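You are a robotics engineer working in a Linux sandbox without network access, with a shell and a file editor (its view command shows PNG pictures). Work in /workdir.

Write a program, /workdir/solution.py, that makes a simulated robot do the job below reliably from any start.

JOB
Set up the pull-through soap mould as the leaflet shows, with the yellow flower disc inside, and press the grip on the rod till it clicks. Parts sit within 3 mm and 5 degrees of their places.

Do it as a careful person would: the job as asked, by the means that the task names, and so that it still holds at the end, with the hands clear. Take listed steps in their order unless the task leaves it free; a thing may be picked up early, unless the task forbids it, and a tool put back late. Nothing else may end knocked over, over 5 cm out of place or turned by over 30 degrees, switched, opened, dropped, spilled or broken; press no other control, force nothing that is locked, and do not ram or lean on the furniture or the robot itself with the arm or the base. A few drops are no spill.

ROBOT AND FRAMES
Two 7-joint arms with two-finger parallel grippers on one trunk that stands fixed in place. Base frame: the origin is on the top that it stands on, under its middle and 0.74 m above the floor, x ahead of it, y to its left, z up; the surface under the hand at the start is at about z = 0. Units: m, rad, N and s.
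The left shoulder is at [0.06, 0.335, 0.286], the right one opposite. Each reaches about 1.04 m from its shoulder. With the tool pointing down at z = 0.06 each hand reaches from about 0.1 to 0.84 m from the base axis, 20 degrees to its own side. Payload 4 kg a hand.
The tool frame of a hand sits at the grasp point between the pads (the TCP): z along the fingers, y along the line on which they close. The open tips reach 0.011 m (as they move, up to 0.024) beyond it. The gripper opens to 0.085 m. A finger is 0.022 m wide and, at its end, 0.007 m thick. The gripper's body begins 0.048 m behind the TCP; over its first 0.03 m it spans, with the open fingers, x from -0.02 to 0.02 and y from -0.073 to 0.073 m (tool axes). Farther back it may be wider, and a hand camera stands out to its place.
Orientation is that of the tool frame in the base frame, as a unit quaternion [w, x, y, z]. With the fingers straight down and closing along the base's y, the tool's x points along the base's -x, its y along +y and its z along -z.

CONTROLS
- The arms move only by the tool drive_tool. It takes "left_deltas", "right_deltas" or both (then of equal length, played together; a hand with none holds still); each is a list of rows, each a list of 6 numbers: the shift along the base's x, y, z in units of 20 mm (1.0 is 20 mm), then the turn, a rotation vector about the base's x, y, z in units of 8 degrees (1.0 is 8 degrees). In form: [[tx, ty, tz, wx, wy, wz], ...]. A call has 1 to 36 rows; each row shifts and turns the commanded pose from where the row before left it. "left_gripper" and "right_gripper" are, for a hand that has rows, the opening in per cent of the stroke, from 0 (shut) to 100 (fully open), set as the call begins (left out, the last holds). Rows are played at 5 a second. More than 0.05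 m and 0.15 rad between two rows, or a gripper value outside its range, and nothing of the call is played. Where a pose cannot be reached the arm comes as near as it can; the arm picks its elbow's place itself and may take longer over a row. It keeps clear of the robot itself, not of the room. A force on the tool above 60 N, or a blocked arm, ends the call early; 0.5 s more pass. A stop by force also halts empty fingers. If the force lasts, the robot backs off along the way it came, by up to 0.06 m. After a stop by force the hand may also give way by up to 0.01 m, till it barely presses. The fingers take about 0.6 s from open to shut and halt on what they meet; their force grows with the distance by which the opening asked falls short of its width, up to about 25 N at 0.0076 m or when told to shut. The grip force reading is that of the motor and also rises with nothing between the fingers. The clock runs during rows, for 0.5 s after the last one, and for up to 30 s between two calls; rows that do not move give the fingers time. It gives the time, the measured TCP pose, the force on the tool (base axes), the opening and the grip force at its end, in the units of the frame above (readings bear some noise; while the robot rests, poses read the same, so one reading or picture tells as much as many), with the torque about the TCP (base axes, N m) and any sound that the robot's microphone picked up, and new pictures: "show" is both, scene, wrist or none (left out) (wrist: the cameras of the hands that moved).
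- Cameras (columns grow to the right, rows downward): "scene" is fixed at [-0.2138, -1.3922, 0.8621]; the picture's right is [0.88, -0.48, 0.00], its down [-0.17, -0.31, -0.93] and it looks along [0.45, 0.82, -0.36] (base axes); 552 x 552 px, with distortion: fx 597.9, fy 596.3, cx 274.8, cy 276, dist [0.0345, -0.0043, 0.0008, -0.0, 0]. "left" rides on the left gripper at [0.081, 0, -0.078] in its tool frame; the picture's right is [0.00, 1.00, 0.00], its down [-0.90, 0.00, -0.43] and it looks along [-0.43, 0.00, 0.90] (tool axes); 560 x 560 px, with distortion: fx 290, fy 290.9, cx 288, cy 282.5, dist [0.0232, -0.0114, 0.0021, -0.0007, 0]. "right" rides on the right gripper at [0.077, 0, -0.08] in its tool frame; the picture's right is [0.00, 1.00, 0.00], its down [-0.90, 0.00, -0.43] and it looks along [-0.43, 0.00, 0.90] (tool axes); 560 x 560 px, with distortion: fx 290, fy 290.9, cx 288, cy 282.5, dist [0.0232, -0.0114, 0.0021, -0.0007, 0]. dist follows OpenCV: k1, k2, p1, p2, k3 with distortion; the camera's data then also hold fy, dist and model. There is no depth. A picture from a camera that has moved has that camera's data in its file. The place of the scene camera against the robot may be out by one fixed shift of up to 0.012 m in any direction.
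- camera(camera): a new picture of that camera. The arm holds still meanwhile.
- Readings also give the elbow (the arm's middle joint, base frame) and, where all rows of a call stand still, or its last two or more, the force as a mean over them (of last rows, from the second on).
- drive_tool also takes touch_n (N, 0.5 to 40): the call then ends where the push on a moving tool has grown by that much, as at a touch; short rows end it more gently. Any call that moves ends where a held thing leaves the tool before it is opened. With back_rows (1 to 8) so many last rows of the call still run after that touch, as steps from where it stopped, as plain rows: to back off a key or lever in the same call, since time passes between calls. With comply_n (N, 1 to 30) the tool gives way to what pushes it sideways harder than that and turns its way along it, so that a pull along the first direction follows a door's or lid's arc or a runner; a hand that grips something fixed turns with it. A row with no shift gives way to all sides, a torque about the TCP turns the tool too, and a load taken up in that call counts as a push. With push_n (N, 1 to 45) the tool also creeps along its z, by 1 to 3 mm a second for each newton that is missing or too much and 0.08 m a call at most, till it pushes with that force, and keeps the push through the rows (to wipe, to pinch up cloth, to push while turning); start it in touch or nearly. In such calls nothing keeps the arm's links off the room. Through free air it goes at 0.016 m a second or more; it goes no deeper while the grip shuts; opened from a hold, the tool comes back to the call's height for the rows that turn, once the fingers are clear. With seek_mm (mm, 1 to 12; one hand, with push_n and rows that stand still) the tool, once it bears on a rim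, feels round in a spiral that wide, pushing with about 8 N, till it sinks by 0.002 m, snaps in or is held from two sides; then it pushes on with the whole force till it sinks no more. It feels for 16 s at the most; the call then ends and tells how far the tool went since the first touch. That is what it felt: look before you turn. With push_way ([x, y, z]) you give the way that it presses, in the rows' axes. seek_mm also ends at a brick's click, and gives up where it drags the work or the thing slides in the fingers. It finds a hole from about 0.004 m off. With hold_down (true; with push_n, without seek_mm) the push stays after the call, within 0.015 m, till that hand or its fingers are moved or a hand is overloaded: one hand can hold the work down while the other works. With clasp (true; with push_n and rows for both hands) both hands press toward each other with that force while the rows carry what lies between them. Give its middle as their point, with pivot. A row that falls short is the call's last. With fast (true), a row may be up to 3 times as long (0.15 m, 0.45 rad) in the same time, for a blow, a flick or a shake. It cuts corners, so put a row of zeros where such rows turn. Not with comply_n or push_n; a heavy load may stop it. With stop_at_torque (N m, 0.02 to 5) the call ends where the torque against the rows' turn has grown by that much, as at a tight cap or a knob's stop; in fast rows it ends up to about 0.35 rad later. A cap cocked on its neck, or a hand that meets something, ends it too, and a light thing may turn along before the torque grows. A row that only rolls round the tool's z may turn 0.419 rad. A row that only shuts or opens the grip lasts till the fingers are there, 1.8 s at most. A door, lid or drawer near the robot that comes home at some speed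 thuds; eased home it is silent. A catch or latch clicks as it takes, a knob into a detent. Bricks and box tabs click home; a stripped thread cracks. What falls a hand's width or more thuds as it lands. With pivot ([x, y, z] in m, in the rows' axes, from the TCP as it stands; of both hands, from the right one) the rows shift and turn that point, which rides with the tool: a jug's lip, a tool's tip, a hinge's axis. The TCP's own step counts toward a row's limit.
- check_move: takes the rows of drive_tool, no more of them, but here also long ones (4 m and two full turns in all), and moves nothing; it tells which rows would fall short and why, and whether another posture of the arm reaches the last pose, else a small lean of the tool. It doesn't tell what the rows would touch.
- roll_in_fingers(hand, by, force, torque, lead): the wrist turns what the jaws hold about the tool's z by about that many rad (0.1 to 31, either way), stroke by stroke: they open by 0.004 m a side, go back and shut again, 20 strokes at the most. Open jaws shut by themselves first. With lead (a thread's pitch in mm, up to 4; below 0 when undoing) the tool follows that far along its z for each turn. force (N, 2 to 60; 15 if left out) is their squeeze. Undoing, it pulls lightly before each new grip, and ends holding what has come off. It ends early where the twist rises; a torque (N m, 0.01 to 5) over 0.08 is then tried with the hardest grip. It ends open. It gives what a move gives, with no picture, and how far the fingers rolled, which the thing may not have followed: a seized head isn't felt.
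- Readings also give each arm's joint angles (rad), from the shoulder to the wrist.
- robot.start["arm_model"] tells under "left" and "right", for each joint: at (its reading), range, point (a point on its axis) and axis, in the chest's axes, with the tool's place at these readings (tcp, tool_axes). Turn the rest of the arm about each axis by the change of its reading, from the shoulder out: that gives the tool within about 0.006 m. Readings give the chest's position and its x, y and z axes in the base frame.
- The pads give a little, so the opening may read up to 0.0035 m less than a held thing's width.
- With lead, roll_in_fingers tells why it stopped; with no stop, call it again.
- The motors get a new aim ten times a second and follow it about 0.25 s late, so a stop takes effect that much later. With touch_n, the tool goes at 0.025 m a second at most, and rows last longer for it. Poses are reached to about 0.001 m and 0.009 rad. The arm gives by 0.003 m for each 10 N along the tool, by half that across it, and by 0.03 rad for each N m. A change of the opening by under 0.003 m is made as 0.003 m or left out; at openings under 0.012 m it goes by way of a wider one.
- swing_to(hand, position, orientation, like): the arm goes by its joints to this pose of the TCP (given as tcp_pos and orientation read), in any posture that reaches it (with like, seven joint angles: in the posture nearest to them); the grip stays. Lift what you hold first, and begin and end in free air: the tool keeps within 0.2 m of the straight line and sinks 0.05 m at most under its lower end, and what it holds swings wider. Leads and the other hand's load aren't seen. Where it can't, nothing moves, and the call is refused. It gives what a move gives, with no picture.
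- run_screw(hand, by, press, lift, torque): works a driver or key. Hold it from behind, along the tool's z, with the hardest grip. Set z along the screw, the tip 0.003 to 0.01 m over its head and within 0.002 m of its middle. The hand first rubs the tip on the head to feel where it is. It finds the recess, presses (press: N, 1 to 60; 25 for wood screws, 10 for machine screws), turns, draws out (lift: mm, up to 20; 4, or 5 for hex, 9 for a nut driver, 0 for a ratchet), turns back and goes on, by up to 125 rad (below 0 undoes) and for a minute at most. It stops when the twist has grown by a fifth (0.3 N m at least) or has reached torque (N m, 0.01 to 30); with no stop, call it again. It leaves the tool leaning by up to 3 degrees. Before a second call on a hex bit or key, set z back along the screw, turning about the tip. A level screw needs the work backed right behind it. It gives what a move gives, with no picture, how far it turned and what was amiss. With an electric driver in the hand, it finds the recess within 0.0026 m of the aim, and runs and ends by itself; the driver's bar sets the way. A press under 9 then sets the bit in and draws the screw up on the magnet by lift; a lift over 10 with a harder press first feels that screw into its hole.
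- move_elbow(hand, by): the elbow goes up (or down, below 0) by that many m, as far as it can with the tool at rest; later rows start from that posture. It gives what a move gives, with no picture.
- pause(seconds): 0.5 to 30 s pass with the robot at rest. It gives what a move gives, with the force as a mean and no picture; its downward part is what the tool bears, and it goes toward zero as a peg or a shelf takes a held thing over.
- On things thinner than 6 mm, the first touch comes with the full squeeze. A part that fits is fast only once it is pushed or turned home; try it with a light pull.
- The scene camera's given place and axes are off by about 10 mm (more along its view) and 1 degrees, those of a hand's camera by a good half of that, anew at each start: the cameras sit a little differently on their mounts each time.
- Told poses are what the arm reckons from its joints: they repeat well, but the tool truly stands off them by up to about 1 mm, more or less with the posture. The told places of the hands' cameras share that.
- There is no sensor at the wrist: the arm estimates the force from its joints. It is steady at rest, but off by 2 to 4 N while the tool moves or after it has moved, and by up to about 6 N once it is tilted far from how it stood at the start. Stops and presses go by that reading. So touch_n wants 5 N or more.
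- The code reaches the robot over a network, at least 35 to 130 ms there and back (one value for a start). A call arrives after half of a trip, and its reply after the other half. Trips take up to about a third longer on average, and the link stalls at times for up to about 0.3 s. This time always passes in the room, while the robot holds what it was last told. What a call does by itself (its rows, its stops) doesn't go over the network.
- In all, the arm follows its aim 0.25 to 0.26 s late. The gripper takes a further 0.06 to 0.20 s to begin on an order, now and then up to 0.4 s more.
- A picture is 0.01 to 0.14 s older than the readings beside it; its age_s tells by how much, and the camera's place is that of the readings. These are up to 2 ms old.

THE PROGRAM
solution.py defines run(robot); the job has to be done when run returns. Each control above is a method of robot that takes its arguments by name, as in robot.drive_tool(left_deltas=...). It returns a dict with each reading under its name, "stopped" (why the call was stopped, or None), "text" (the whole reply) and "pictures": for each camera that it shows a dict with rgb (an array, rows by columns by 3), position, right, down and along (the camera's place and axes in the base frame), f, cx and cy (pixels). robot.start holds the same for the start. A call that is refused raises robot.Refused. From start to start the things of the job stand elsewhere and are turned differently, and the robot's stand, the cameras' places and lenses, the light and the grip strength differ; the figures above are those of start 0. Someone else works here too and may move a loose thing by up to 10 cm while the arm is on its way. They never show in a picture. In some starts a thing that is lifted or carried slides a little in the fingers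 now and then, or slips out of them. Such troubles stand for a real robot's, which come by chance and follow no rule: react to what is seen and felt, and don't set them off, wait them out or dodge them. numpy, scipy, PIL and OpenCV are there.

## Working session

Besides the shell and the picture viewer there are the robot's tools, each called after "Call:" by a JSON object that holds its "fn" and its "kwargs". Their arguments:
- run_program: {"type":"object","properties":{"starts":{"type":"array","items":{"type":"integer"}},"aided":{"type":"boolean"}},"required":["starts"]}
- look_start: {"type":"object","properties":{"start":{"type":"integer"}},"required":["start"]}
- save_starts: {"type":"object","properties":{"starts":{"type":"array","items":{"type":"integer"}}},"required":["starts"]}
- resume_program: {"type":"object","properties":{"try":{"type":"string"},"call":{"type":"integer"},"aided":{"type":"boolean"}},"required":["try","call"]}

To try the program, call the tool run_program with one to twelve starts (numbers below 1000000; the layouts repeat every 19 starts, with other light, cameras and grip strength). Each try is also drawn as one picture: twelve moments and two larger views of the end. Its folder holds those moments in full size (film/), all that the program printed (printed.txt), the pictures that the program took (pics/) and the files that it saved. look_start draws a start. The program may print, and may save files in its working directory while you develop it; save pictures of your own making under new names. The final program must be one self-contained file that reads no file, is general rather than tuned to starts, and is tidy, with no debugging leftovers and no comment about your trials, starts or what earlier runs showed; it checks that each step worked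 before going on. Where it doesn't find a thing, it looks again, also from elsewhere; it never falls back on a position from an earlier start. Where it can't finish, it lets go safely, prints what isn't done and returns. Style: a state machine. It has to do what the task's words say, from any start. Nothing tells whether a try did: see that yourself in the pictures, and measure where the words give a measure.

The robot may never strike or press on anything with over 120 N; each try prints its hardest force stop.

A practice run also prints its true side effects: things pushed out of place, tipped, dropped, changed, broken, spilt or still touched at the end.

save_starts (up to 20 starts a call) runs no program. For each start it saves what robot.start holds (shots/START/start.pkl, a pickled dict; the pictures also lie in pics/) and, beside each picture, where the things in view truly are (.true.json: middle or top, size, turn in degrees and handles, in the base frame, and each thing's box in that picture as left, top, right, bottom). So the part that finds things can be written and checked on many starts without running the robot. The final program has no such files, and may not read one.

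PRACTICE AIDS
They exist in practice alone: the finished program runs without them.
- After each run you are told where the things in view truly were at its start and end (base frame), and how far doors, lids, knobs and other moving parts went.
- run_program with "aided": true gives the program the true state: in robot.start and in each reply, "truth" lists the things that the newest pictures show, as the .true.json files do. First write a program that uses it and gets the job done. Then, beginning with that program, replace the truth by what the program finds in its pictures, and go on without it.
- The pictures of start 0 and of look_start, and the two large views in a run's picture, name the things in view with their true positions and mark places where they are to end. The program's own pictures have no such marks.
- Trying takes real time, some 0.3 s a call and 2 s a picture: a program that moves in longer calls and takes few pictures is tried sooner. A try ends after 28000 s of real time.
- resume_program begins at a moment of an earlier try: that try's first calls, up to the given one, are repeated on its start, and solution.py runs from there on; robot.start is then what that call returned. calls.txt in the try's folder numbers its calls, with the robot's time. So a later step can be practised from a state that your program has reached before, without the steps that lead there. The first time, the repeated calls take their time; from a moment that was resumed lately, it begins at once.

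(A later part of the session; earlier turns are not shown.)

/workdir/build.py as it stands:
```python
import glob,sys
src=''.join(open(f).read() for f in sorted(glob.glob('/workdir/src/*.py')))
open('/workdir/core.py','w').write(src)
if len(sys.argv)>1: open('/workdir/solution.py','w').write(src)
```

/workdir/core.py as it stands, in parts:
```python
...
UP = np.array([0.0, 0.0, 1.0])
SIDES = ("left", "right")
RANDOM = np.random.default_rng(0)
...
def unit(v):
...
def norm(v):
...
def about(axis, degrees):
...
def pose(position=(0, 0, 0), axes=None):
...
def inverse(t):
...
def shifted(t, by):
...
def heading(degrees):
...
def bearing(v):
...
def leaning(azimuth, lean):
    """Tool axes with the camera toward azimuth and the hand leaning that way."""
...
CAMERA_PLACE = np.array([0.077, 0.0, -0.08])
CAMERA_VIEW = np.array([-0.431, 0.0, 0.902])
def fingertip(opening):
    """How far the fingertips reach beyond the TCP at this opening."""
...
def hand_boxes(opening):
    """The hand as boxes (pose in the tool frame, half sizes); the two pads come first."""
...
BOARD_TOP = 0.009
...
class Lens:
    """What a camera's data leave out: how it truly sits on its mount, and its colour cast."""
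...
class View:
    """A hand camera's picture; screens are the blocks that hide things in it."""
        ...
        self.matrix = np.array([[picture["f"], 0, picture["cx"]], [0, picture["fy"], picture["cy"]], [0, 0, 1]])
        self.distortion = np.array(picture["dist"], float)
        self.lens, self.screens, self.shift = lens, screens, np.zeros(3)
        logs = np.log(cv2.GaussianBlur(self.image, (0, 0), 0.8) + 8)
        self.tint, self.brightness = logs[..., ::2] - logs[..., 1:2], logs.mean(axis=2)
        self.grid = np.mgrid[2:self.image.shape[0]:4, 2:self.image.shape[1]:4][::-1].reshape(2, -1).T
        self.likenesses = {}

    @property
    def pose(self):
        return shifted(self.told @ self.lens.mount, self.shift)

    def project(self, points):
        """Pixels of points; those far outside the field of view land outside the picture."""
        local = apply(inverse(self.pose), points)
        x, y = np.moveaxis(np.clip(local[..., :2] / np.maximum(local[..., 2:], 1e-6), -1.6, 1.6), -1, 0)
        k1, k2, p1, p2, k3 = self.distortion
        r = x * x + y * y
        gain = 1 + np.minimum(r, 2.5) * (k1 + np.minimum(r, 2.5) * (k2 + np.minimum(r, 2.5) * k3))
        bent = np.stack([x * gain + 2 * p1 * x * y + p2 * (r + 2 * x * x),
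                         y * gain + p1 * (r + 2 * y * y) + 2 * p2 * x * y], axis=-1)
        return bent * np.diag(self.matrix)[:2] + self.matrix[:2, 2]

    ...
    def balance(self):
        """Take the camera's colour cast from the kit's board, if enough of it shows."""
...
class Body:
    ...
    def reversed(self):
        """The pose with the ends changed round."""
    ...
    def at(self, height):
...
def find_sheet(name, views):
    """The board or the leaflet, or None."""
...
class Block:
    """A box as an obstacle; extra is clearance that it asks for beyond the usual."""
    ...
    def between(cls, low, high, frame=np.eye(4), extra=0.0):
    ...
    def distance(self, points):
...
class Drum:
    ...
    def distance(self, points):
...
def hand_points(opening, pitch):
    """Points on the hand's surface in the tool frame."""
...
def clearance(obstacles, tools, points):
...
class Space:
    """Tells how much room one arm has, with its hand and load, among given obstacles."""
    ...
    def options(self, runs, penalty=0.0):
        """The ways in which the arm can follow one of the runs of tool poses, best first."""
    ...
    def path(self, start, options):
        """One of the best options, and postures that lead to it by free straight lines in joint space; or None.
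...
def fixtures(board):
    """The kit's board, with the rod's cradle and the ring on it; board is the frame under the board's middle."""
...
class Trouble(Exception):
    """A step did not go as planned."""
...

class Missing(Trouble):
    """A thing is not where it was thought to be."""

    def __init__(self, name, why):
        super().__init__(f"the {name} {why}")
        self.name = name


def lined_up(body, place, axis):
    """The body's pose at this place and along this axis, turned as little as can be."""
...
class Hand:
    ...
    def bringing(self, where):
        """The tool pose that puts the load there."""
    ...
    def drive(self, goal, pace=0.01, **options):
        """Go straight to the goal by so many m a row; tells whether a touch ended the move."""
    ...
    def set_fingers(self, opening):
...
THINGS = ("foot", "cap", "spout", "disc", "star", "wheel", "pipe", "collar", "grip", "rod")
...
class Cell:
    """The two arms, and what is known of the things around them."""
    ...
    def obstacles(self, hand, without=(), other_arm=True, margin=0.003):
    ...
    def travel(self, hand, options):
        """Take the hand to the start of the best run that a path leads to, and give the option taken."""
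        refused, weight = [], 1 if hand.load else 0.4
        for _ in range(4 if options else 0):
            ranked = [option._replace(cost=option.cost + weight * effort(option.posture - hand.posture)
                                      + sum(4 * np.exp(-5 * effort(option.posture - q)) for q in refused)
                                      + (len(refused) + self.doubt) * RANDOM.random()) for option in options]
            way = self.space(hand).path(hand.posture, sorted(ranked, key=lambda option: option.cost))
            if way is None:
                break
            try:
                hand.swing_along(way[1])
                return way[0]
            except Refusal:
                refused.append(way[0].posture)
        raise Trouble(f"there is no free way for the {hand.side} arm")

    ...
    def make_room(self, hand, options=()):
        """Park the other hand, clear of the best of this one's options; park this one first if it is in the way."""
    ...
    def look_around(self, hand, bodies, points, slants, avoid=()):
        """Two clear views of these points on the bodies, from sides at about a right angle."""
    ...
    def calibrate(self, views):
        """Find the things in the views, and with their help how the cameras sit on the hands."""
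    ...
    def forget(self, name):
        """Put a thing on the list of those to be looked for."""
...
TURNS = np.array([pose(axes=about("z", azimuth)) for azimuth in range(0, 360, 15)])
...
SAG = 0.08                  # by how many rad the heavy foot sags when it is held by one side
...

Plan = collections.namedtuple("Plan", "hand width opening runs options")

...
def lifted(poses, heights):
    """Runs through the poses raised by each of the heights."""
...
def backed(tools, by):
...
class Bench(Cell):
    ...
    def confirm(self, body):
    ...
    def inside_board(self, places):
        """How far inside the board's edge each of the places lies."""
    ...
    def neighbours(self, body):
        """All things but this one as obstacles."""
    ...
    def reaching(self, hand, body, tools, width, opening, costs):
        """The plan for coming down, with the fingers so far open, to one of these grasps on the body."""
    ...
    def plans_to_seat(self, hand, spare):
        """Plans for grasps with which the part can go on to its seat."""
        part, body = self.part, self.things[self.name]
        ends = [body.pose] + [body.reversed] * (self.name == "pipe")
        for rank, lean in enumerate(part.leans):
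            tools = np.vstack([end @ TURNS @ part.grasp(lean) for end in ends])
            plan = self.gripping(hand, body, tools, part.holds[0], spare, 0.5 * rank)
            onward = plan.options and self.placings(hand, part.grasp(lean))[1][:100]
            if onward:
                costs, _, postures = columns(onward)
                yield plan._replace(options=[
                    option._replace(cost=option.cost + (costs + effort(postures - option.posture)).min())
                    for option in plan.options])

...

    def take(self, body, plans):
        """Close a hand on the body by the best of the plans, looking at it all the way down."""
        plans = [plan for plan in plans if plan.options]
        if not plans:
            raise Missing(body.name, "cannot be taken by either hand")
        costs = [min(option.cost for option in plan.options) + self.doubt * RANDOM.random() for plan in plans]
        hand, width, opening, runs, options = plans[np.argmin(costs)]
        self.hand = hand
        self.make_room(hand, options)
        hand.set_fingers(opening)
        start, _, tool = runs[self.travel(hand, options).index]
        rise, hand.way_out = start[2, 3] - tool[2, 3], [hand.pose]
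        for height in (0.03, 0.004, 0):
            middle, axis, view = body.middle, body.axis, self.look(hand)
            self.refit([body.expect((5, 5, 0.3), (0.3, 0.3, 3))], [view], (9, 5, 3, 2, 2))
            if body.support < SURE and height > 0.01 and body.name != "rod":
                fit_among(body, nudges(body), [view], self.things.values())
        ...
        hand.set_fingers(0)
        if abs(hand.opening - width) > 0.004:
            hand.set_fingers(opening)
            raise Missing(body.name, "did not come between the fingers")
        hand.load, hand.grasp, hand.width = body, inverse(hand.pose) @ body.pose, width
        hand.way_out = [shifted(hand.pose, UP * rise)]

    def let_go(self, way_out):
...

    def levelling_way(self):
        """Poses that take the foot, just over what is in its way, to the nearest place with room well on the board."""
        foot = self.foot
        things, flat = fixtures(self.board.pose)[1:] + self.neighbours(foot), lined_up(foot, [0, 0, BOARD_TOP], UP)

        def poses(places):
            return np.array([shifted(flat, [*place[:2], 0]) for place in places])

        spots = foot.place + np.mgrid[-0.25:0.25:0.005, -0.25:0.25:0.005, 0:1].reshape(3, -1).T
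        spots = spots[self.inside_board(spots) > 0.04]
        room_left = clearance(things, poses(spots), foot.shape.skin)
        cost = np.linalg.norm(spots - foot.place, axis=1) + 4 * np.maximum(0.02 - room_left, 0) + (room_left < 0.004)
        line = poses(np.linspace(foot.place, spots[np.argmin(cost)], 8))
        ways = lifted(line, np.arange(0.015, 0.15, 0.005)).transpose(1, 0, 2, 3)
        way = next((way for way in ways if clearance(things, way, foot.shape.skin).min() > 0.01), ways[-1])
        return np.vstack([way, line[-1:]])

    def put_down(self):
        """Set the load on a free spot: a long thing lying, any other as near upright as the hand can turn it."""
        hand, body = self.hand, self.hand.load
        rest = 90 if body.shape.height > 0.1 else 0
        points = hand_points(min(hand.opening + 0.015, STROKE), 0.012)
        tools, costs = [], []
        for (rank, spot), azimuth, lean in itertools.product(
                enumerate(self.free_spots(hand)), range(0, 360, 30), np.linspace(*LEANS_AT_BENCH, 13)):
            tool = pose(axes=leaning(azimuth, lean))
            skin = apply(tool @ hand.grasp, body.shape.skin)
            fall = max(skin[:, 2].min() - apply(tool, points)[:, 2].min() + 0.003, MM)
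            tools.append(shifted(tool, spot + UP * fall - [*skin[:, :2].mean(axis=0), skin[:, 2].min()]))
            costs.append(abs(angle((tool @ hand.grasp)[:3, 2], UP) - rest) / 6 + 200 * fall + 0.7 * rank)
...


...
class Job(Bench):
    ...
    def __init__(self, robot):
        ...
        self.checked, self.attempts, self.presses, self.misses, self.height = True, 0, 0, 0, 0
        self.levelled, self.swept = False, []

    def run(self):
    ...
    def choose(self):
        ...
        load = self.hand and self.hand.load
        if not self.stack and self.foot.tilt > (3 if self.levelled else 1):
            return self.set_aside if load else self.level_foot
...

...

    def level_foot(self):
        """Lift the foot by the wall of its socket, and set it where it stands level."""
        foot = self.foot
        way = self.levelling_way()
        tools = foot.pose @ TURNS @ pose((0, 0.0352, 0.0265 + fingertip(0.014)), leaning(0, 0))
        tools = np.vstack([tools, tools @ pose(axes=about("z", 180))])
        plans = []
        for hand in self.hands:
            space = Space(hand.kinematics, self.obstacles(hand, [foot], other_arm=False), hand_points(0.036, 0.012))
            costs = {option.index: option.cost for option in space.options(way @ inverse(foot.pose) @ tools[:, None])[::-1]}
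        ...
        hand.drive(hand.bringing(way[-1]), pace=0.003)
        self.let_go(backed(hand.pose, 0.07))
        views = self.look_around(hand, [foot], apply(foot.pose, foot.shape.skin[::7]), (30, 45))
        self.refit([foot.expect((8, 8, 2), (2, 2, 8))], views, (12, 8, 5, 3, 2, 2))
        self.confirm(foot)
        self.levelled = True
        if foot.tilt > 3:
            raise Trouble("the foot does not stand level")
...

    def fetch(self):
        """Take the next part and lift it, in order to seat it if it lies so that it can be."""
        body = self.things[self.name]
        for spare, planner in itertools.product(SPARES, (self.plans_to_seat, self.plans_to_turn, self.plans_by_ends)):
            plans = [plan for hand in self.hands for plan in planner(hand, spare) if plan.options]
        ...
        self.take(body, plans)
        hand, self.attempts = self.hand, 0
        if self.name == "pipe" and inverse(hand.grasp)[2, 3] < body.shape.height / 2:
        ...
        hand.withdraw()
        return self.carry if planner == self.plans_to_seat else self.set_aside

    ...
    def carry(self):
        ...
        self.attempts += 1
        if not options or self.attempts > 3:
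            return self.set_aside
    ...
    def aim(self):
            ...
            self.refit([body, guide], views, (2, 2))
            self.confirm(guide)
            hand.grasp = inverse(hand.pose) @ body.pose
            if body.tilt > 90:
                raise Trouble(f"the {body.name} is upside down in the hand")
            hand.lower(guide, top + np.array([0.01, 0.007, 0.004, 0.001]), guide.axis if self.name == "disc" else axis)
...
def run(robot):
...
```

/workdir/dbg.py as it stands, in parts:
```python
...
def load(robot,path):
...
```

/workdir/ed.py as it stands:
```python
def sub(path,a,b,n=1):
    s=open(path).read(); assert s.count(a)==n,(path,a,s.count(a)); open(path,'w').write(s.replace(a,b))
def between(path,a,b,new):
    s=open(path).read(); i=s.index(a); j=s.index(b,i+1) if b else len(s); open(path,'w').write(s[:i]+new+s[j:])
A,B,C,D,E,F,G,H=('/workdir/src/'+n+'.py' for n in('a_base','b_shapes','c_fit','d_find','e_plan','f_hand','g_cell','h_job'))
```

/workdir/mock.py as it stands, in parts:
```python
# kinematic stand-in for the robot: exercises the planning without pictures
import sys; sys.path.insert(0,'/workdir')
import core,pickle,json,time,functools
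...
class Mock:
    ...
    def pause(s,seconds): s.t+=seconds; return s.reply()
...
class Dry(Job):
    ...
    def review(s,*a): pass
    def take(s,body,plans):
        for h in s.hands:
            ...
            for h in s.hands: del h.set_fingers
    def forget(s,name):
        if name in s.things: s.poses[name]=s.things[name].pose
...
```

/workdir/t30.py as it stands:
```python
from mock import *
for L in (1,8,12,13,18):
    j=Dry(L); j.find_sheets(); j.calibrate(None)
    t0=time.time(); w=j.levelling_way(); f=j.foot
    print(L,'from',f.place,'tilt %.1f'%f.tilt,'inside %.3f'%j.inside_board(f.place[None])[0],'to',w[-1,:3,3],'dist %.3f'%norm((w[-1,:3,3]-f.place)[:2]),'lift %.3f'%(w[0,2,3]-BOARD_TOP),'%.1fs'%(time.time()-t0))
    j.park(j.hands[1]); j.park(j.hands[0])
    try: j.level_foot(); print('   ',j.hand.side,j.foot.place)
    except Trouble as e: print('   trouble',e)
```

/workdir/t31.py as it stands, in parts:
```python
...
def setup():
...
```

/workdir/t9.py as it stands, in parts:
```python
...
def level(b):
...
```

```bash
cd /workdir && cat > /tmp/e.py <<'EOF'
import sys; sys.path.insert(0,'/workdir')
from ed import *
sub(F,'''class Missing(Trouble):''','''class Blocked(Trouble):
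    """No free way was found for an arm."""


class Missing(Trouble):''')
sub(G,'''raise Trouble(f"there is no free way''','''raise Blocked(f"there is no free way''')
sub(H,'''Plan = collections.namedtuple("Plan", "hand width opening runs options")''',
      '''Plan = collections.namedtuple("Plan", "hand width opening runs options to_seat", defaults=[False])''')
sub(H,'''                yield plan._replace(options=[''','''                yield plan._replace(to_seat=True, options=[''')
between(H,'    def take(self, body, plans):','''        rise, hand.way_out =''','''    def approach(self, body, groups):
        """Bring a hand over the body by the best plan with a free way, group by group; gives the plan and the run."""
        for group in groups:
            plans = sorted((plan for plan in group if plan.options),
                           key=lambda plan: min(option.cost for option in plan.options) + self.doubt * RANDOM.random())
            for plan in plans[:4]:
                self.hand = plan.hand
                with contextlib.suppress(Blocked):
                    self.make_room(plan.hand, plan.options)
                    plan.hand.set_fingers(plan.opening)
                    return plan, plan.runs[self.travel(plan.hand, plan.options).index]
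        raise Missing(body.name, "cannot be taken by either hand")

    def take(self, body, groups):
        """Close a hand on the body by one of the groups of plans, looking at it all the way down; gives the plan."""
        plan, (start, _, tool) = self.approach(body, groups)
        hand = plan.hand
''')
sub(H,'''        if abs(hand.opening - width) > 0.004:
            hand.set_fingers(opening)''','''        if abs(hand.opening - plan.width) > 0.004:
            hand.set_fingers(plan.opening)''')
sub(H,'''body, inverse(hand.pose) @ body.pose, width
        hand.way_out = [shifted(hand.pose, UP * rise)]
''','''body, inverse(hand.pose) @ body.pose, plan.width
        hand.way_out = [shifted(hand.pose, UP * rise)]
        return plan
''')
between(H,'''        for spare, planner in itertools.product(SPARES''','''        hand, self.attempts = self.hand, 0''','''        planners = (self.plans_to_seat, self.plans_to_turn, self.plans_by_ends)
        plan = self.take(body, ([plan for hand in self.hands for plan in planner(hand, spare)]
                                for spare in SPARES for planner in planners))
''')
sub(H,'''        return self.carry if planner == self.plans_to_seat else self.set_aside''','''        return self.carry if plan.to_seat else self.set_aside''')
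sub(H,'self.attempts > 3','self.attempts > 4')
between(H,'    def levelling_way(self):','    def put_down(self):','''    def levelling_way(self):
        """Poses that take the foot, just over what is in its way, well onto the board: nearby, or to a roomy place."""
        foot = self.foot
        things, flat = fixtures(self.board.pose)[1:] + self.neighbours(foot), lined_up(foot, UP * BOARD_TOP, UP)

        def poses(places):
            return np.array([shifted(flat, [*place[:2], 0]) for place in places])

        spots = foot.place + np.mgrid[-0.3:0.3:0.004, -0.3:0.3:0.004, 0:1].reshape(3, -1).T
        spots = spots[self.inside_board(spots) > 0.035 + 0.003 * self.doubt]
        far, room_left = np.linalg.norm(spots - foot.place, axis=1), clearance(things, poses(spots), foot.shape.skin)
        cost = (far + 3 * np.maximum(0.04 - self.inside_board(spots), 0) + (room_left < 0.004)
                + np.where(far < 0.046, 2 * np.maximum(0.02 - room_left, 0), 5 * (0.06 - room_left)))
        line = poses(np.linspace(foot.place, spots[np.argmin(cost)], 8))
        ways = lifted(line, np.arange(0.015, 0.15, 0.005)).transpose(1, 0, 2, 3)
        way = next((way for way in ways if clearance(things, way, foot.shape.skin).min() > 0.01), ways[-1])
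        return np.vstack([way, line[-1:]])

    def plan_to_level(self, hand, way):
        """The plan for those grasps on the wall of the foot's socket with which the hand can go this way."""
        foot, width, opening = self.foot, 0.014, 0.036
        grasps = TURNS @ pose((0, 0.0352, 0.0265 + fingertip(width)), leaning(0, 0))
        grasps = np.vstack([grasps, grasps @ pose(axes=about("z", 180))])
        space = Space(hand.kinematics, self.obstacles(hand, [foot], other_arm=False), hand_points(opening, 0.012))
        costs = {option.index: option.cost for option in reversed(space.options(way @ grasps[:, None]))}
        tools = foot.pose @ grasps[list(costs)]
        return self.reaching(hand, foot, tools, width, opening, 100 * tools[:, 2, 3] + list(costs.values()))

''')
between(H,'    def level_foot(self):','        self.let_go(backed(hand.pose, 0.07))\n        views = self.look_around(hand, [foot]','''    def level_foot(self):
        """Lift the foot, and set it where it stands level."""
        foot, way = self.foot, self.levelling_way()
        hand = self.take(foot, [[self.plan_to_level(hand, way) for hand in self.hands]]).hand
        against_sag = unit(UP - SAG * heading(bearing(foot.place - hand.pose[:3, 3])))
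        for place in (np.r_[foot.place[:2], way[0, 2, 3]], way[-2, :3, 3]):
            hand.drive(hand.bringing(lined_up(foot, place, against_sag)), pace=0.005)
        hand.drive(hand.bringing(way[-1]), pace=0.003)
''')
sub(H,'''        self.levelled = True
        if foot.tilt > 3:''','''        self.levellings += 1
        if self.askew:''')
sub(H,'''        if not self.stack and self.foot.tilt > (3 if self.levelled else 1):''','''        if self.askew and not self.stack:''')
sub(H,'''self.levelled, self.swept = False, []''','''self.levellings, self.swept = 0, []''')
sub(H,'''    @property
    def unlatched(self):''','''    @property
    def askew(self):
        """Whether the foot leans; each levelling allows it a little more."""
        return self.foot.tilt > 1 + self.levellings / 2

    @property
    def unlatched(self):''')
sub(H,'''            self.confirm(guide)
            hand.grasp''','''            self.confirm(guide)
            if guide.name != "rod":
                guide.pose = lined_up(guide, guide.at(top) - top * axis, axis)
            hand.grasp''')
EOF
python3 /tmp/e.py && python3 build.py && python3 - <<'EOF'
s=open('/workdir/mock.py').read()
a=s.index("    def take(s,body,plans):"); b=s.index("    def forget(s,name):")
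s=s[:a]+'''    def approach(s,body,groups):
        r=super().approach(body,groups); s.robot.width=r[0].width; return r
    def take(s,body,groups):
        try: return super().take(body,groups)
        finally: s.robot.width=0
'''+s[b:]
open('/workdir/mock.py','w').write(s)
EOF
export OMP_NUM_THREADS=1 OPENBLAS_NUM_THREADS=1; python3 t30.py; awk 'length>120' core.py; cat > t32.py <<'EOF'
from t31 import *
j=setup(); t0=time.time(); s=j.fetch(); print(s.__name__,j.hand.side,time.time()-t0)
EOF
python3 t32.py; tail -25 mock.py; cat fuzz.py
```

```text
1 from [ 0.17  -0.074  0.007] tilt 2.5 inside 0.011 to [0.202 0.138 0.009] dist 0.214 lift 0.025 0.3s
    left [0.202 0.138 0.009]
8 from [0.211 0.061 0.007] tilt 2.8 inside 0.017 to [0.235 0.061 0.009] dist 0.024 lift 0.015 0.4s
    right [0.235 0.061 0.009]
12 from [0.147 0.081 0.007] tilt 6.7 inside -0.008 to [0.191 0.081 0.009] dist 0.044 lift 0.015 0.4s
    right [0.191 0.081 0.009]
13 from [0.217 0.118 0.007] tilt 2.4 inside 0.014 to [0.245 0.118 0.009] dist 0.028 lift 0.015 0.4s
    right [0.245 0.118 0.009]
18 from [0.208 0.19  0.007] tilt 2.9 inside 0.005 to [0.244 0.19  0.009] dist 0.036 lift 0.015 0.5s
    right [0.244 0.19  0.009]
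set_aside left 20.830470085144043
    return r
Space.path=checked_path
def timed(job,verbose=True):
    log=[]
    for st in 'orient level_foot fetch carry aim seat press inspect recover finish give_up set_aside'.split():
        if not hasattr(job,st): continue
        def wrap(f):
            @functools.wraps(f)
            def g():
                t=time.process_time(); n=job.robot.n
                try: return f()
                finally: log.append('%s/%s/%s %.0fs'%(f.__name__,job.name,job.hand and job.hand.side[0],time.process_time()-t))
            return g
        setattr(job,st,wrap(getattr(job,st)))
    return log
def one(layout):
    import io
    out=io.StringIO()
    with contextlib.redirect_stdout(out):
        job=Dry(layout); log=timed(job); t=time.process_time(); job.run()
    lines=[l for l in out.getvalue().split('\n') if l and not l.startswith(('RESULT','   '))]
    return '%d: seated %d cpu %.0f t %.0f calls %d hands %s | %s | slow %s'%(layout,len(job.stack),time.process_time()-t,job.robot.t,job.robot.n,''.join(l.split('/')[2][0] for l in log if l.startswith('seat')),' ; '.join(dict.fromkeys(lines)),[l for l in log if float(l.split()[-1][:-1])>12])
if __name__=='__main__':
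    from multiprocessing import Pool
    for o in Pool(2).imap(one,[int(a) for a in sys.argv[1:]] or range(19)): print(o,flush=True)
from mock import *
import io,traceback
def case(seed):
    rng=np.random.default_rng(seed); out=io.StringIO(); k=rng.choice([0.5,1,3]); res='';
    with contextlib.redirect_stdout(out):
        job=Dry(seed%19); r=job.robot; log=timed(job)
        sw,dr,rf,lf,rv=r.swing_to,r.drive_tool,job.refit,job.look_for,job.review
        def slip(side):
            h=job.hands[SIDES.index(side)]
            return h.load and rng.random()<0.02*k
        def swing_to(**a):
            if r.n>3000: raise RuntimeError('endless')
            u=rng.random()
            if u<0.05*k: raise r.Refused('no way')
            if u>1-0.004*k: return r.reply('stopped: force')
            o=sw(**a)
            if slip(a['hand']): o['stopped']='the held thing left the tool'; r.o[a['hand']]=0
            return o
        def drive_tool(**a):
            if r.n>3000: raise RuntimeError('endless')
            side='left' if 'left_deltas' in a else 'right'; u=rng.random()
            if u<0.002*k: raise r.Refused('bad')
            if u>1-0.004*k: return r.reply('stopped: force')
            if 'touch_n' in a and rng.random()<0.03*k: return r.reply('the force changed by as much as was asked')
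            o=dr(**a)
            if job.name=='grip' and 'grip' in job.stack and len(a[side+'_deltas'])==1: o['heard']='snap'
            if slip(side): o['stopped']='the held thing left the tool'; r.o[side]=0
            return o
        def refit(bodies,views,*a):
            for b in bodies: b.support=1 if rng.random()>0.02*k else 0.05
        def look_for(name):
            if rng.random()<0.15*k: return []
            if name=='foot':
                job.things[name]=Body(name,lined_up(Body(name,job.poses[name]),[*job.poses[name][:2,3],BOARD_TOP],UP)); return []
            p=job.poses[name]
            if 'foot' in job.things and norm((Body(name,p).middle-job.foot.place)[:2])<0.12: job.poses[name]=REFS[job.layout]['poses'][name]
            return lf(name)
        def review(views,names):
            for n in names:
                if n in job.things and rng.random()<0.005*k: job.forget(n)
        r.swing_to,r.drive_tool,job.refit,job.look_for,job.review=swing_to,drive_tool,refit,look_for,review
        def among(body,trials,views,others): body.pose=trials[0]; body.support=1 if rng.random()>0.02*k else 0.05
        core.fit_among=among
        t=time.process_time()
        try: job.run()
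        except Exception: res='CRASH '+' | '.join(traceback.format_exc().split('\n')[-9:])
    lines=[l for l in out.getvalue().split('\n') if l and not l.startswith(('   ','tight'))]
    return '%d k%.1f troubles %d calls %d cpu %.0f: %s %s'%(seed,k,len(lines)-1,r.n,time.process_time()-t,lines[-1][:70] if 'set up' in lines[-1] else lines[-3:],res)
if __name__=='__main__':
    from multiprocessing import Pool
    for o in Pool(2).imap(case,range(int(sys.argv[1]),int(sys.argv[2]))): print(o,flush=True)
```

```bash
cd /workdir && export OMP_NUM_THREADS=1 OPENBLAS_NUM_THREADS=1; (python3 fuzz.py 100 124 > /tmp/fuzz.txt 2>&1 &) ; python3 - <<'EOF'
import re
for r in ('037_start116','037_start110'):
    L=[l.split() for l in open('/workdir/runs/%s/calls.txt'%r)]
    print(r,''.join({'drive_tool':'d','swing_to':'s','camera':'C'}.get(l[3],'?') if int(l[0])%20 else '[%s]'%l[0]+{'drive_tool':'d','swing_to':'s','camera':'C'}.get(l[3],'?') for l in L if l[0].isdigit()))
EOF
ls runs/037_start116/pics | grep png | tr '\n' ' '; echo; ls runs/037_start110/pics | grep png | tail -50 | tr '\n' ' '
```

```text
037_start116 ddsssCsCsCsCsssCsCs[20]CsCsdssssCdCdCdddssC[40]ssCCdddddddddddddddd[60]ddddddssCsCdsCdCdCdd[80]dssssCssCCddddddddss[100]CssCdssCdCdCdddsssCs[120]CCddddddddddddsssCsC[140]sdssCdCdCdddsssCsssC[160]CdddddsssssCsCCddddd[180]ddddddddddddddssCssC[200]dssCdCdCdddsssCsCCdd[220]dddsCsCCddddddddssCs[240]sCdsCdCdCdddssssCsCC[260]ddddddddsdssCsCCdddd[280]dsCsCCddddddddssCsss[300]CsssdssCdCdCdddssssC[320]ssssCCddddddddssdsdd[340]ddddddddddsCssCss
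037_start110 ddsssCsCsCsCssCsCsC[20]sCsssCssCssdssCdCdCd[40]ddsssCsCCddddddddddd[60]ddddddddddsssCsCdsCd[80]CdCdddsssssCsssssCCd[100]dddddddssssCssCdssss[120]ssssssssssssdddddsss[140]ssssssssssssdddddsss[160]ssCdCdCdddsssCssssCC[180]ddddddddddddsssCssCs[200]dsssCdCdCdddssssCsss[220]ssCCdddddssCsssCCddd[240]dddddddddddddddddddd[260]ddssCssCdsCdCdCdddss[280]sCsCCddddddddsdsssss[300]CsssCCdddddsCsssCCdd[320]ddddddssCsssCssdsssC[340]dCdCdddssssCssCCdddd[360]dssCssCCddddddddssss[380]CsCssdssCdCdCdddssss[400]sCssCCddddddddssdsdd[420]ddddddddddddsCssCss
000_left.png 000_right.png 000_scene.png 007_left.png 010_left.png 012_left.png 015_left.png 020_right.png 023_right.png 026_right.png 028_right.png 038_right.png 041_right.png 043_right.png 050_left.png 054_left.png 055_right.png 084_right.png 087_right.png 090_right.png 093_right.png 095_right.png 106_left.png 109_left.png 110_right.png 123_right.png 127_right.png 131_right.png 133_right.png 135_right.png 143_left.png 146_left.png 147_right.png 164_right.png 167_right.png 173_right.png 175_right.png 177_right.png 185_left.png 189_left.png 190_right.png 207_left.png 210_left.png 211_right.png 234_right.png 237_right.png 242_right.png 244_right.png 246_right.png 254_left.png 256_left.png 257_right.png 264_left.png 267_left.png 268_right.png 279_right.png 283_right.png 286_right.png 288_right.png 290_right.png 298_left.png 301_left.png 302_right.png 315_left.png 318_left.png 319_right.png 326_left.png 328_left.png 329_right.png 341_right.png 345_right.png 353_left.png 355_left.png 357_left.png 365_right.png 371_right.png 372_left.png 399_left.png 402_left.png 
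244_right.png 251_left.png 257_left.png 258_right.png 276_right.png 279_right.png 286_right.png 288_right.png 290_right.png 299_left.png 306_left.png 307_right.png 316_left.png 320_left.png 321_right.png 350_right.png 354_right.png 357_right.png 359_right.png 361_right.png 369_left.png 371_left.png 372_right.png 390_left.png 394_left.png 395_right.png 403_left.png 407_left.png 408_right.png 420_right.png 424_right.png 432_left.png 434_left.png 436_left.png 444_right.png 448_right.png 449_left.png 457_right.png 460_right.png 461_left.png 475_left.png 477_left.png 483_right.png 485_right.png 487_right.png 497_left.png 500_left.png 501_right.png 530_right.png 533_right.png 
```

```bash
cd /workdir && sed -n '258,268p' runs/037_start116/calls.txt | tr '\n' ';'; cat > solution.py <<'EOF'
import numpy as np,cv2
def run(robot):
    o=robot.start; print(o['stopped'],[ (k,v) for k,v in o.items() if k.startswith('right_') or k=='left_force'])
    o=robot.pause(seconds=0.6); print(o['right_force'],o['right_torque'],o['left_force'])
    for s in ('left','right'):
        o=robot.camera(camera=s); cv2.imwrite('p_%s.png'%s,o['pictures'][s]['rgb'][...,::-1])
        print([(t['name'][-6:],t['centre'],t.get('tilt')) for t in o.get('truth') or [] if t['name'] in('pull rod','pouring spout','guide collar')])
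EOF
```

```text
258 546.1 s camera;259 546.2 s camera;260 549.2 s drive_tool;261 550.0 s drive_tool;262 550.7 s drive_tool;263 551.5 s drive_tool;264 552.7 s drive_tool;265 553.4 s drive_tool;266 554.7 s drive_tool;267 555.5 s drive_tool;268 558.0 s swing_to;
```

Call:
{"fn": "resume_program", "kwargs": {"try": "037_start116", "call": 264, "aided": true}}

```text
start 116: the program ran to its end; ended at 553 s after 3 calls; force stops 0; side effects: wj column funnel is still touched; picture: runs/045_start116/film.png
truly, at the start (base frame, m): column mould foot middle [0.263, 0.176, 0.028], turned -91.0 degrees; mould end cap middle [0.416, 0.171, 0.023], turned 13.0 degrees; pull rod middle [0.415, -0.004, 0.032], turned -1.0 degrees; flower pattern disc middle [0.219, 0.302, 0.018], turned -177.0 degrees; mould pipe middle [0.382, 0.462, 0.069], turned 72.0 degrees; guide collar middle [0.207, -0.05, 0.018], turned 54.0 degrees; pouring spout middle [0.202, 0.072, 0.033], turned 77.0 degrees; rod grip middle [0.429, 0.264, 0.022], turned -163.0 degrees; leaflet middle [0.584, 0.163, 0.133], turned -90.0 degrees; column mould kit board middle [0.323, 0.175, 0.018], turned -91.0 degrees; wheel pattern disc middle [0.28, 0.423, 0.018], turned -91.0 degrees; star pattern disc middle [0.279, 0.279, 0.018], turned -91.0 degrees; leaflet middle [0.556, 0.613, 0.773], turned 90.0 degrees
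truly, at the end (base frame, m): column mould foot middle [0.263, 0.176, 0.028], turned -90.0 degrees; mould end cap middle [0.263, 0.177, 0.049], turned 15.0 degrees; pull rod middle [0.263, 0.176, 0.132], turned 150.0 degrees; mould pipe middle [0.263, 0.177, 0.103], turned 58.0 degrees; guide collar middle [0.263, 0.177, 0.16], turned -5.0 degrees; pouring spout middle [0.265, 0.17, 0.248], turned 46.0 degrees; rod grip middle [0.429, 0.264, 0.022], turned -163.0 degrees; column mould kit board middle [0.323, 0.175, 0.018], turned -91.0 degrees; star pattern disc middle [0.279, 0.279, 0.018], turned -91.0 degrees; wheel pattern disc middle [0.28, 0.423, 0.018], turned -91.0 degrees; leaflet middle [0.584, 0.163, 0.133], turned -90.0 degrees
stopped in row 2 (right hand): the force on the tool changed by as much as was asked; the commanded pose now lies on the row's line, as far along as the tool got [('left_force', [0.2, -1.5, -1.2]), ('right_tcp_pos', [0.2655, 0.1701, 0.2755]), ('right_orientation', [-0.011, 0.003, 1.0, 0.002]), ('right_force', [0.5, -0.8, 0.8]), ('right_torque', [-0.01, -0.06, -0.1]), ('right_opening', 0.0544), ('right_gripper_force', 26.6), ('right_joint angles', [1.15, 0.585, -0.031, 1.15, -0.003, 1.41, 1.96]), ('right_elbow', [0.1599, -0.1202, 0.6368])]
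[1.2, -0.4, 0.3] [0.0, 0.14, -0.1] [0.1, -1.6, -1.3]
[('ll rod', [0.263, 0.176, 0.132], 1), ('collar', [0.263, 0.177, 0.16], 0), (' spout', [0.265, 0.17, 0.248], 2)]
[('ll rod', [0.263, 0.176, 0.132], 1), ('collar', [0.263, 0.177, 0.16], 0), (' spout', [0.265, 0.17, 0.248], 2)]
```

```bash
cd /workdir && python3 - <<'EOF'
import cv2,numpy as np
n=['037_start116/pics/298_left','037_start116/pics/301_left','037_start110/pics/369_left','037_start110/pics/371_left']
ims=[cv2.resize(cv2.imread('runs/%s.png'%k)[130:430,130:430],(600,600),interpolation=cv2.INTER_CUBIC) for k in n]
cv2.imwrite('/tmp/m.png',np.vstack([np.hstack(ims[:2]),np.hstack(ims[2:])]))
EOF
cat /tmp/fuzz.txt | cut -c1-250
```

```text
100 k3.0 troubles 19 calls 244 cpu 34: ['search (disc): the foot is nowhere to be seen', 'search (disc): the foot is nowhere to be seen', 'Not done: the disc, pipe, collar, spout, grip.'] 
101 k0.5 troubles 2 calls 272 cpu 42: The mould is set up. 
102 k1.0 troubles 1 calls 245 cpu 39: The mould is set up. 
103 k1.0 troubles 6 calls 267 cpu 43: The mould is set up. 
104 k3.0 troubles 26 calls 525 cpu 63: The mould is set up. 
105 k0.5 troubles 3 calls 293 cpu 46: The mould is set up. 
106 k1.0 troubles 3 calls 288 cpu 54: The mould is set up. 
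107 k0.5 troubles 3 calls 305 cpu 60: The mould is set up. 
108 k0.5 troubles 6 calls 290 cpu 51: The mould is set up. 
109 k1.0 troubles 13 calls 309 cpu 62: The mould is set up. 
110 k1.0 troubles 7 calls 338 cpu 53: The mould is set up. 
111 k1.0 troubles 6 calls 330 cpu 58: The mould is set up. 
112 k0.5 troubles 4 calls 333 cpu 45: The mould is set up. 
113 k0.5 troubles 10 calls 373 cpu 61: The mould is set up. 
114 k0.5 troubles 2 calls 271 cpu 48: The mould is set up. 
115 k1.0 troubles 4 calls 308 cpu 54: The mould is set up. 
116 k0.5 troubles 5 calls 278 cpu 50: The mould is set up. 
117 k0.5 troubles 5 calls 298 cpu 48: The mould is set up. 
118 k1.0 troubles 6 calls 304 cpu 51: The mould is set up. 
119 k1.0 troubles 10 calls 321 cpu 59: The mould is set up. 
120 k0.5 troubles 1 calls 258 cpu 42: The mould is set up. 
```

View /tmp/m.png

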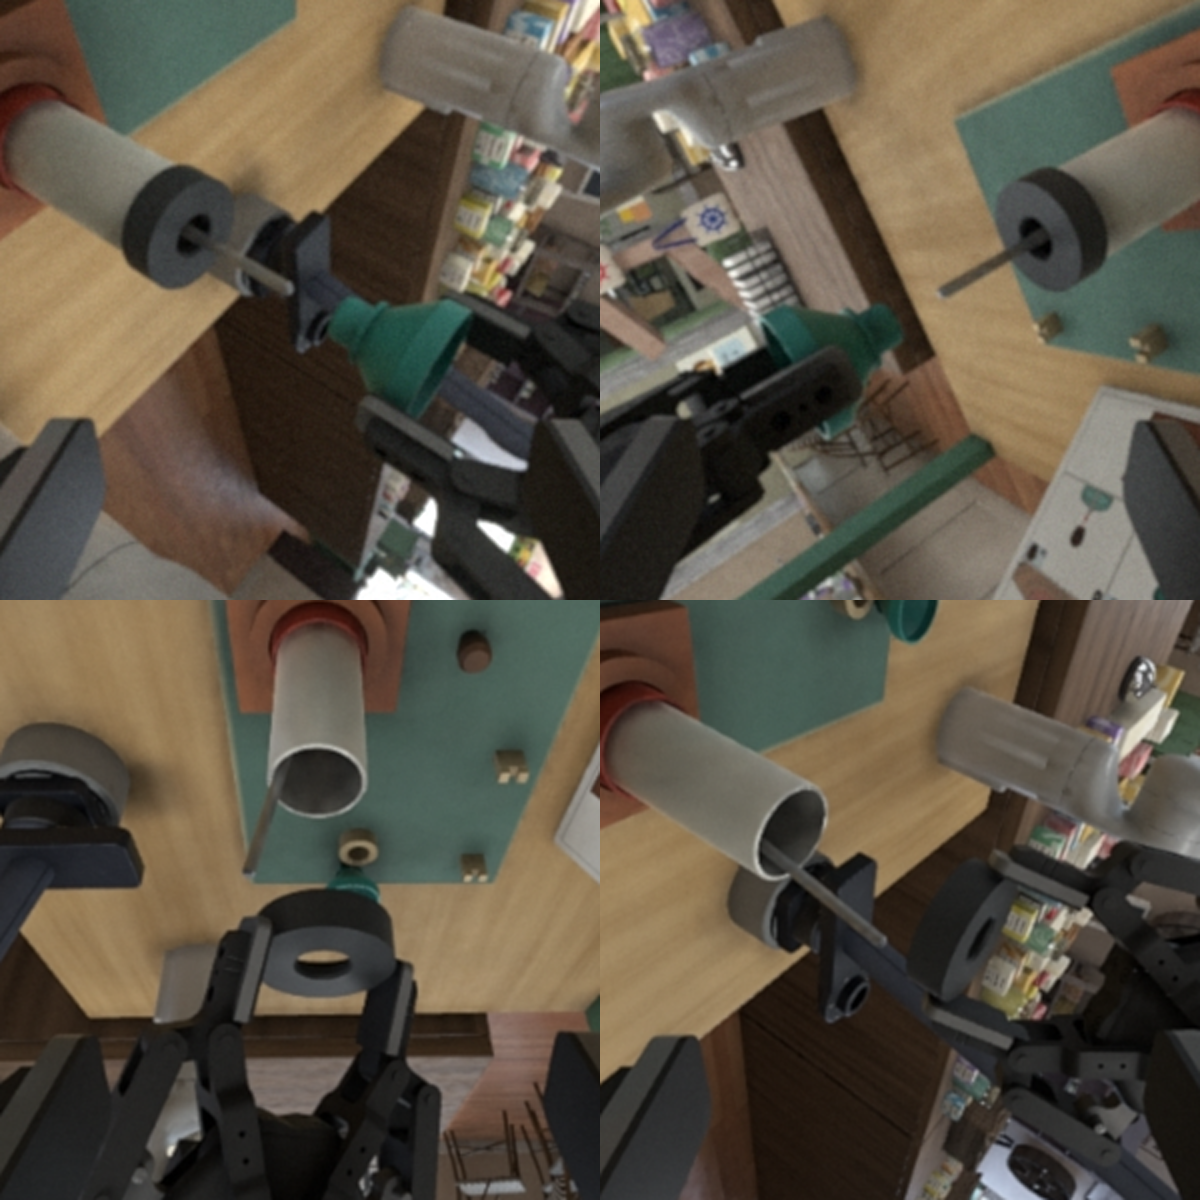

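```bash
cd /workdir && cat runs/037_start116/pics/298_left.json | cut -c1-600; echo; cat > t33.py <<'EOF'
import sys; sys.path.insert(0,'/workdir')
import core,json,glob,pickle
from core import *
from dv import draw
np.set_printoptions(suppress=True,linewidth=200,precision=4)
def views_of(run,names,lenses):
    out=[]
    for n in names:
        p=json.load(open('/workdir/runs/%s/pics/%s.json'%(run,n))); p['rgb']=cv2.imread('/workdir/runs/%s/pics/%s.png'%(run,n))[...,::-1]
        side=n.split('_')[1]; ax=np.stack([p[k] for k in('right','down','along')],axis=1)
        cam=pose(p['position'],ax); mount=pose(CAMERA_PLACE+[0.002,0,0.001],np.stack([[0,1,0],np.cross(CAMERA_VIEW,[0,1,0]),CAMERA_VIEW],axis=1))
        tool=cam@inverse(mount)
        scr=[b for b in (Block(tool@f,h) for f,h in hand_boxes(0.085)) if b.distance(cam[:3,3])>0.025]
        out.append(View(p,lenses[side],scr))
    return out
def calibrated(run):
    lenses={s:Lens() for s in SIDES}
    first=views_of(run,['000_left','000_right'],lenses)
    for v in first: v.balance()
    names=sorted(p.split('/')[-1][:-4] for p in glob.glob('/workdir/runs/%s/pics/*.png'%run))[3:11]
    c=Cell.__new__(Cell); c.things,c.lost={},list(THINGS); c.hands=[type('H',(),{'lens':lenses[s]}) for s in SIDES]
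    c.board,c.leaflet=(find_sheet(n,first) for n in('board','leaflet'))
    c.calibrate(views_of(run,names,lenses)); return c,lenses
if __name__=='__main__':
    c,lenses=calibrated('037_start116'); pickle.dump((lenses,{n:b.pose for n,b in c.things.items()}),open('/tmp/c116.pkl','wb')); print(c.things['foot'].place)
EOF
export OMP_NUM_THREADS=1 OPENBLAS_NUM_THREADS=1; python3 t33.py; cat dv.py | head -30
```

```text
{"position": [0.4653, 0.2944, 0.3238], "right": [-0.0079, -0.579, 0.8153], "down": [-0.5818, 0.6658, 0.4672], "along": [-0.8132, -0.4707, -0.3421], "f": 290.0, "cx": 288.0, "cy": 282.5, "fy": 290.9, "dist": [0.0232, -0.0114, 0.0021, -0.0007, 0], "model": "radial", "age_s": 0.116}

[0.2618 0.1757 0.0095]
from core import *
import pickle
from mont import mont
def q2R(q): return Rotation.from_quat([q[1],q[2],q[3],q[0]]).as_matrix()
NAMES={'column mould foot':'foot','mould end cap':'cap','pull rod':'rod','flower pattern disc':'disc','mould pipe':'pipe','guide collar':'collar','pouring spout':'spout','rod grip':'grip','star pattern disc':'star','wheel pattern disc':'wheel','column mould kit board':'board','leaflet':'leaflet'}
def load2(path):
    d=pickle.load(open(path,'rb')); lenses={k:Lens() for k in SIDES}; views=[]
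    for s in d['shots']:
        f,h=s['screens']; keep=h[:,1]<0.2
        views.append(View(s['pic'],lenses[s['side']],(f[keep],h[keep])))
    return d,lenses,views
def draw(view,bodies,zoom=1,crop=None,gain=1.3,size=560,others=None):
    im=cv2.convertScaleAbs(view.image[:,:,::-1],alpha=gain)
    x0=y0=0
    if crop is not None:
        c=view.project(crop); h=size/zoom/2; x0,y0=c[0]-h,c[1]-h
    M=np.array([[zoom,0,-x0*zoom],[0,zoom,-y0*zoom]],float)
    im=cv2.warpAffine(im,M,(size,size),flags=cv2.INTER_CUBIC)
    for b in bodies:
        e=b.edges(view,others or bodies)
        if e is None: continue
        for u in e[1]: cv2.circle(im,tuple(np.round((u-[x0,y0])*zoom*16).astype(int)),16 if zoom>1 else 8,(255,0,255),-1,cv2.LINE_AA,4)
    return im
```

```bash
cd /workdir && python3 build.py 1 && wc -l solution.py && awk 'length>120' solution.py | wc -l && python3 -m pyflakes solution.py 2>/dev/null | head; diff final_036.py solution.py | wc -l; grep -n "def track_rod" -A45 solution.py
```

```text
2092 solution.py
0
156
1600:    def track_rod(self, views):
1601-        """Fit the rod that stands in the cap."""
1602-        rod = self.things["rod"].expect((1.5, 1.5, 1), (1.5, 1.5, 1))
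1603-        trials = leanings(self.foot.at(PARTS["rod"].seat))
1604-        fit_among(rod, trials if "pipe" in self.stack + [self.name] else trials[:6], views, self.things.values())
1605-
1606-    def track_load(self, views):
1607-        """Fit the part in the hand, which may have slid."""
1608-        hand, body = self.hand, self.hand.load
1609-        body.expect((5, 2, 5), (1, 10, 2), hand.pose[:3, :3])
1610-        fit_among(body, slides(hand) + [body.reversed] * (body.name == "rod"), views, self.things.values())
1611-
1612-    def view_mould(self, hand):
1613-        """Look at the mould from two sides, and fit the foot, the rod and the top part; gives the views."""
1614-        def restack():
1615-            for name in self.stack:
1616-                self.things[name].pose = lined_up(self.things[name], foot.at(PARTS[name].seat), foot.axis)
1617-
1618-        foot, body = self.foot, self.things[self.stack[-1]]
1619-        rod = [self.things["rod"]] if "rod" in self.stack[:-1] and body.name != "grip" else []
1620-        shown = [foot, body] + rod
1621-        restack()
1622-        points = np.vstack([apply(thing.pose, thing.shape.skin[::7]) for thing in shown])
1623-        self.make_room(hand)
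1624-        views = self.look_around(hand, shown, points, (35, 45) if body.name == "disc" else (50, 65))
1625-        self.refit([foot.expect((3, 3, 1), (0.3, 0.3, 3))], views, (7, 5, 3, 2))
1626-        self.confirm(foot)
1627-        restack()
1628-        if rod:
1629-            self.track_rod(views)
1630-        trials = [shifted(body.pose, foot.axis * proud) for proud in np.arange(0, 0.025, 0.004)]
1631-        if body.name == "pipe":
1632-            trials += leanings(body.at(0.008))[6:]
1633-        fit_among(body.expect((2, 2, 4), (1, 1, 3)), trials, views, self.things.values())
1634-        self.refit(shown, views, (2, 2))
1635-        return views
1636-
1637-    def placings(self, hand, grasp):
1638-        """The runs of tool poses that take the part, held like this, down to its seat; and the arm's options."""
1639-        part, guide = self.part, self.things[self.part.guides[0]]
1640-        seated = self.foot.pose @ pose(UP * (part.seat + part.drop)) @ TURNS @ grasp
1641-        rise = guide.at(guide.shape.height + 0.025)[2] - self.foot.at(part.seat + part.drop)[2]
1642-        runs = np.concatenate([lifted(seated, np.linspace(rise, 0, 4)), backed(seated, 0.07)[:, None]], axis=1)
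1643-        obstacles = self.obstacles(hand, [self.things[self.name]], other_arm=False, margin=MM / 2)
1644-        space = Space(hand.kinematics, obstacles, hand_points(min(part.holds[0][0] + 0.014, STROKE), 0.012))
1645-        crossing = np.maximum(hand.outward * seated[:, 1, 2] + 0.5 * np.hypot(*seated[:, :2, 2].T), 0)
```

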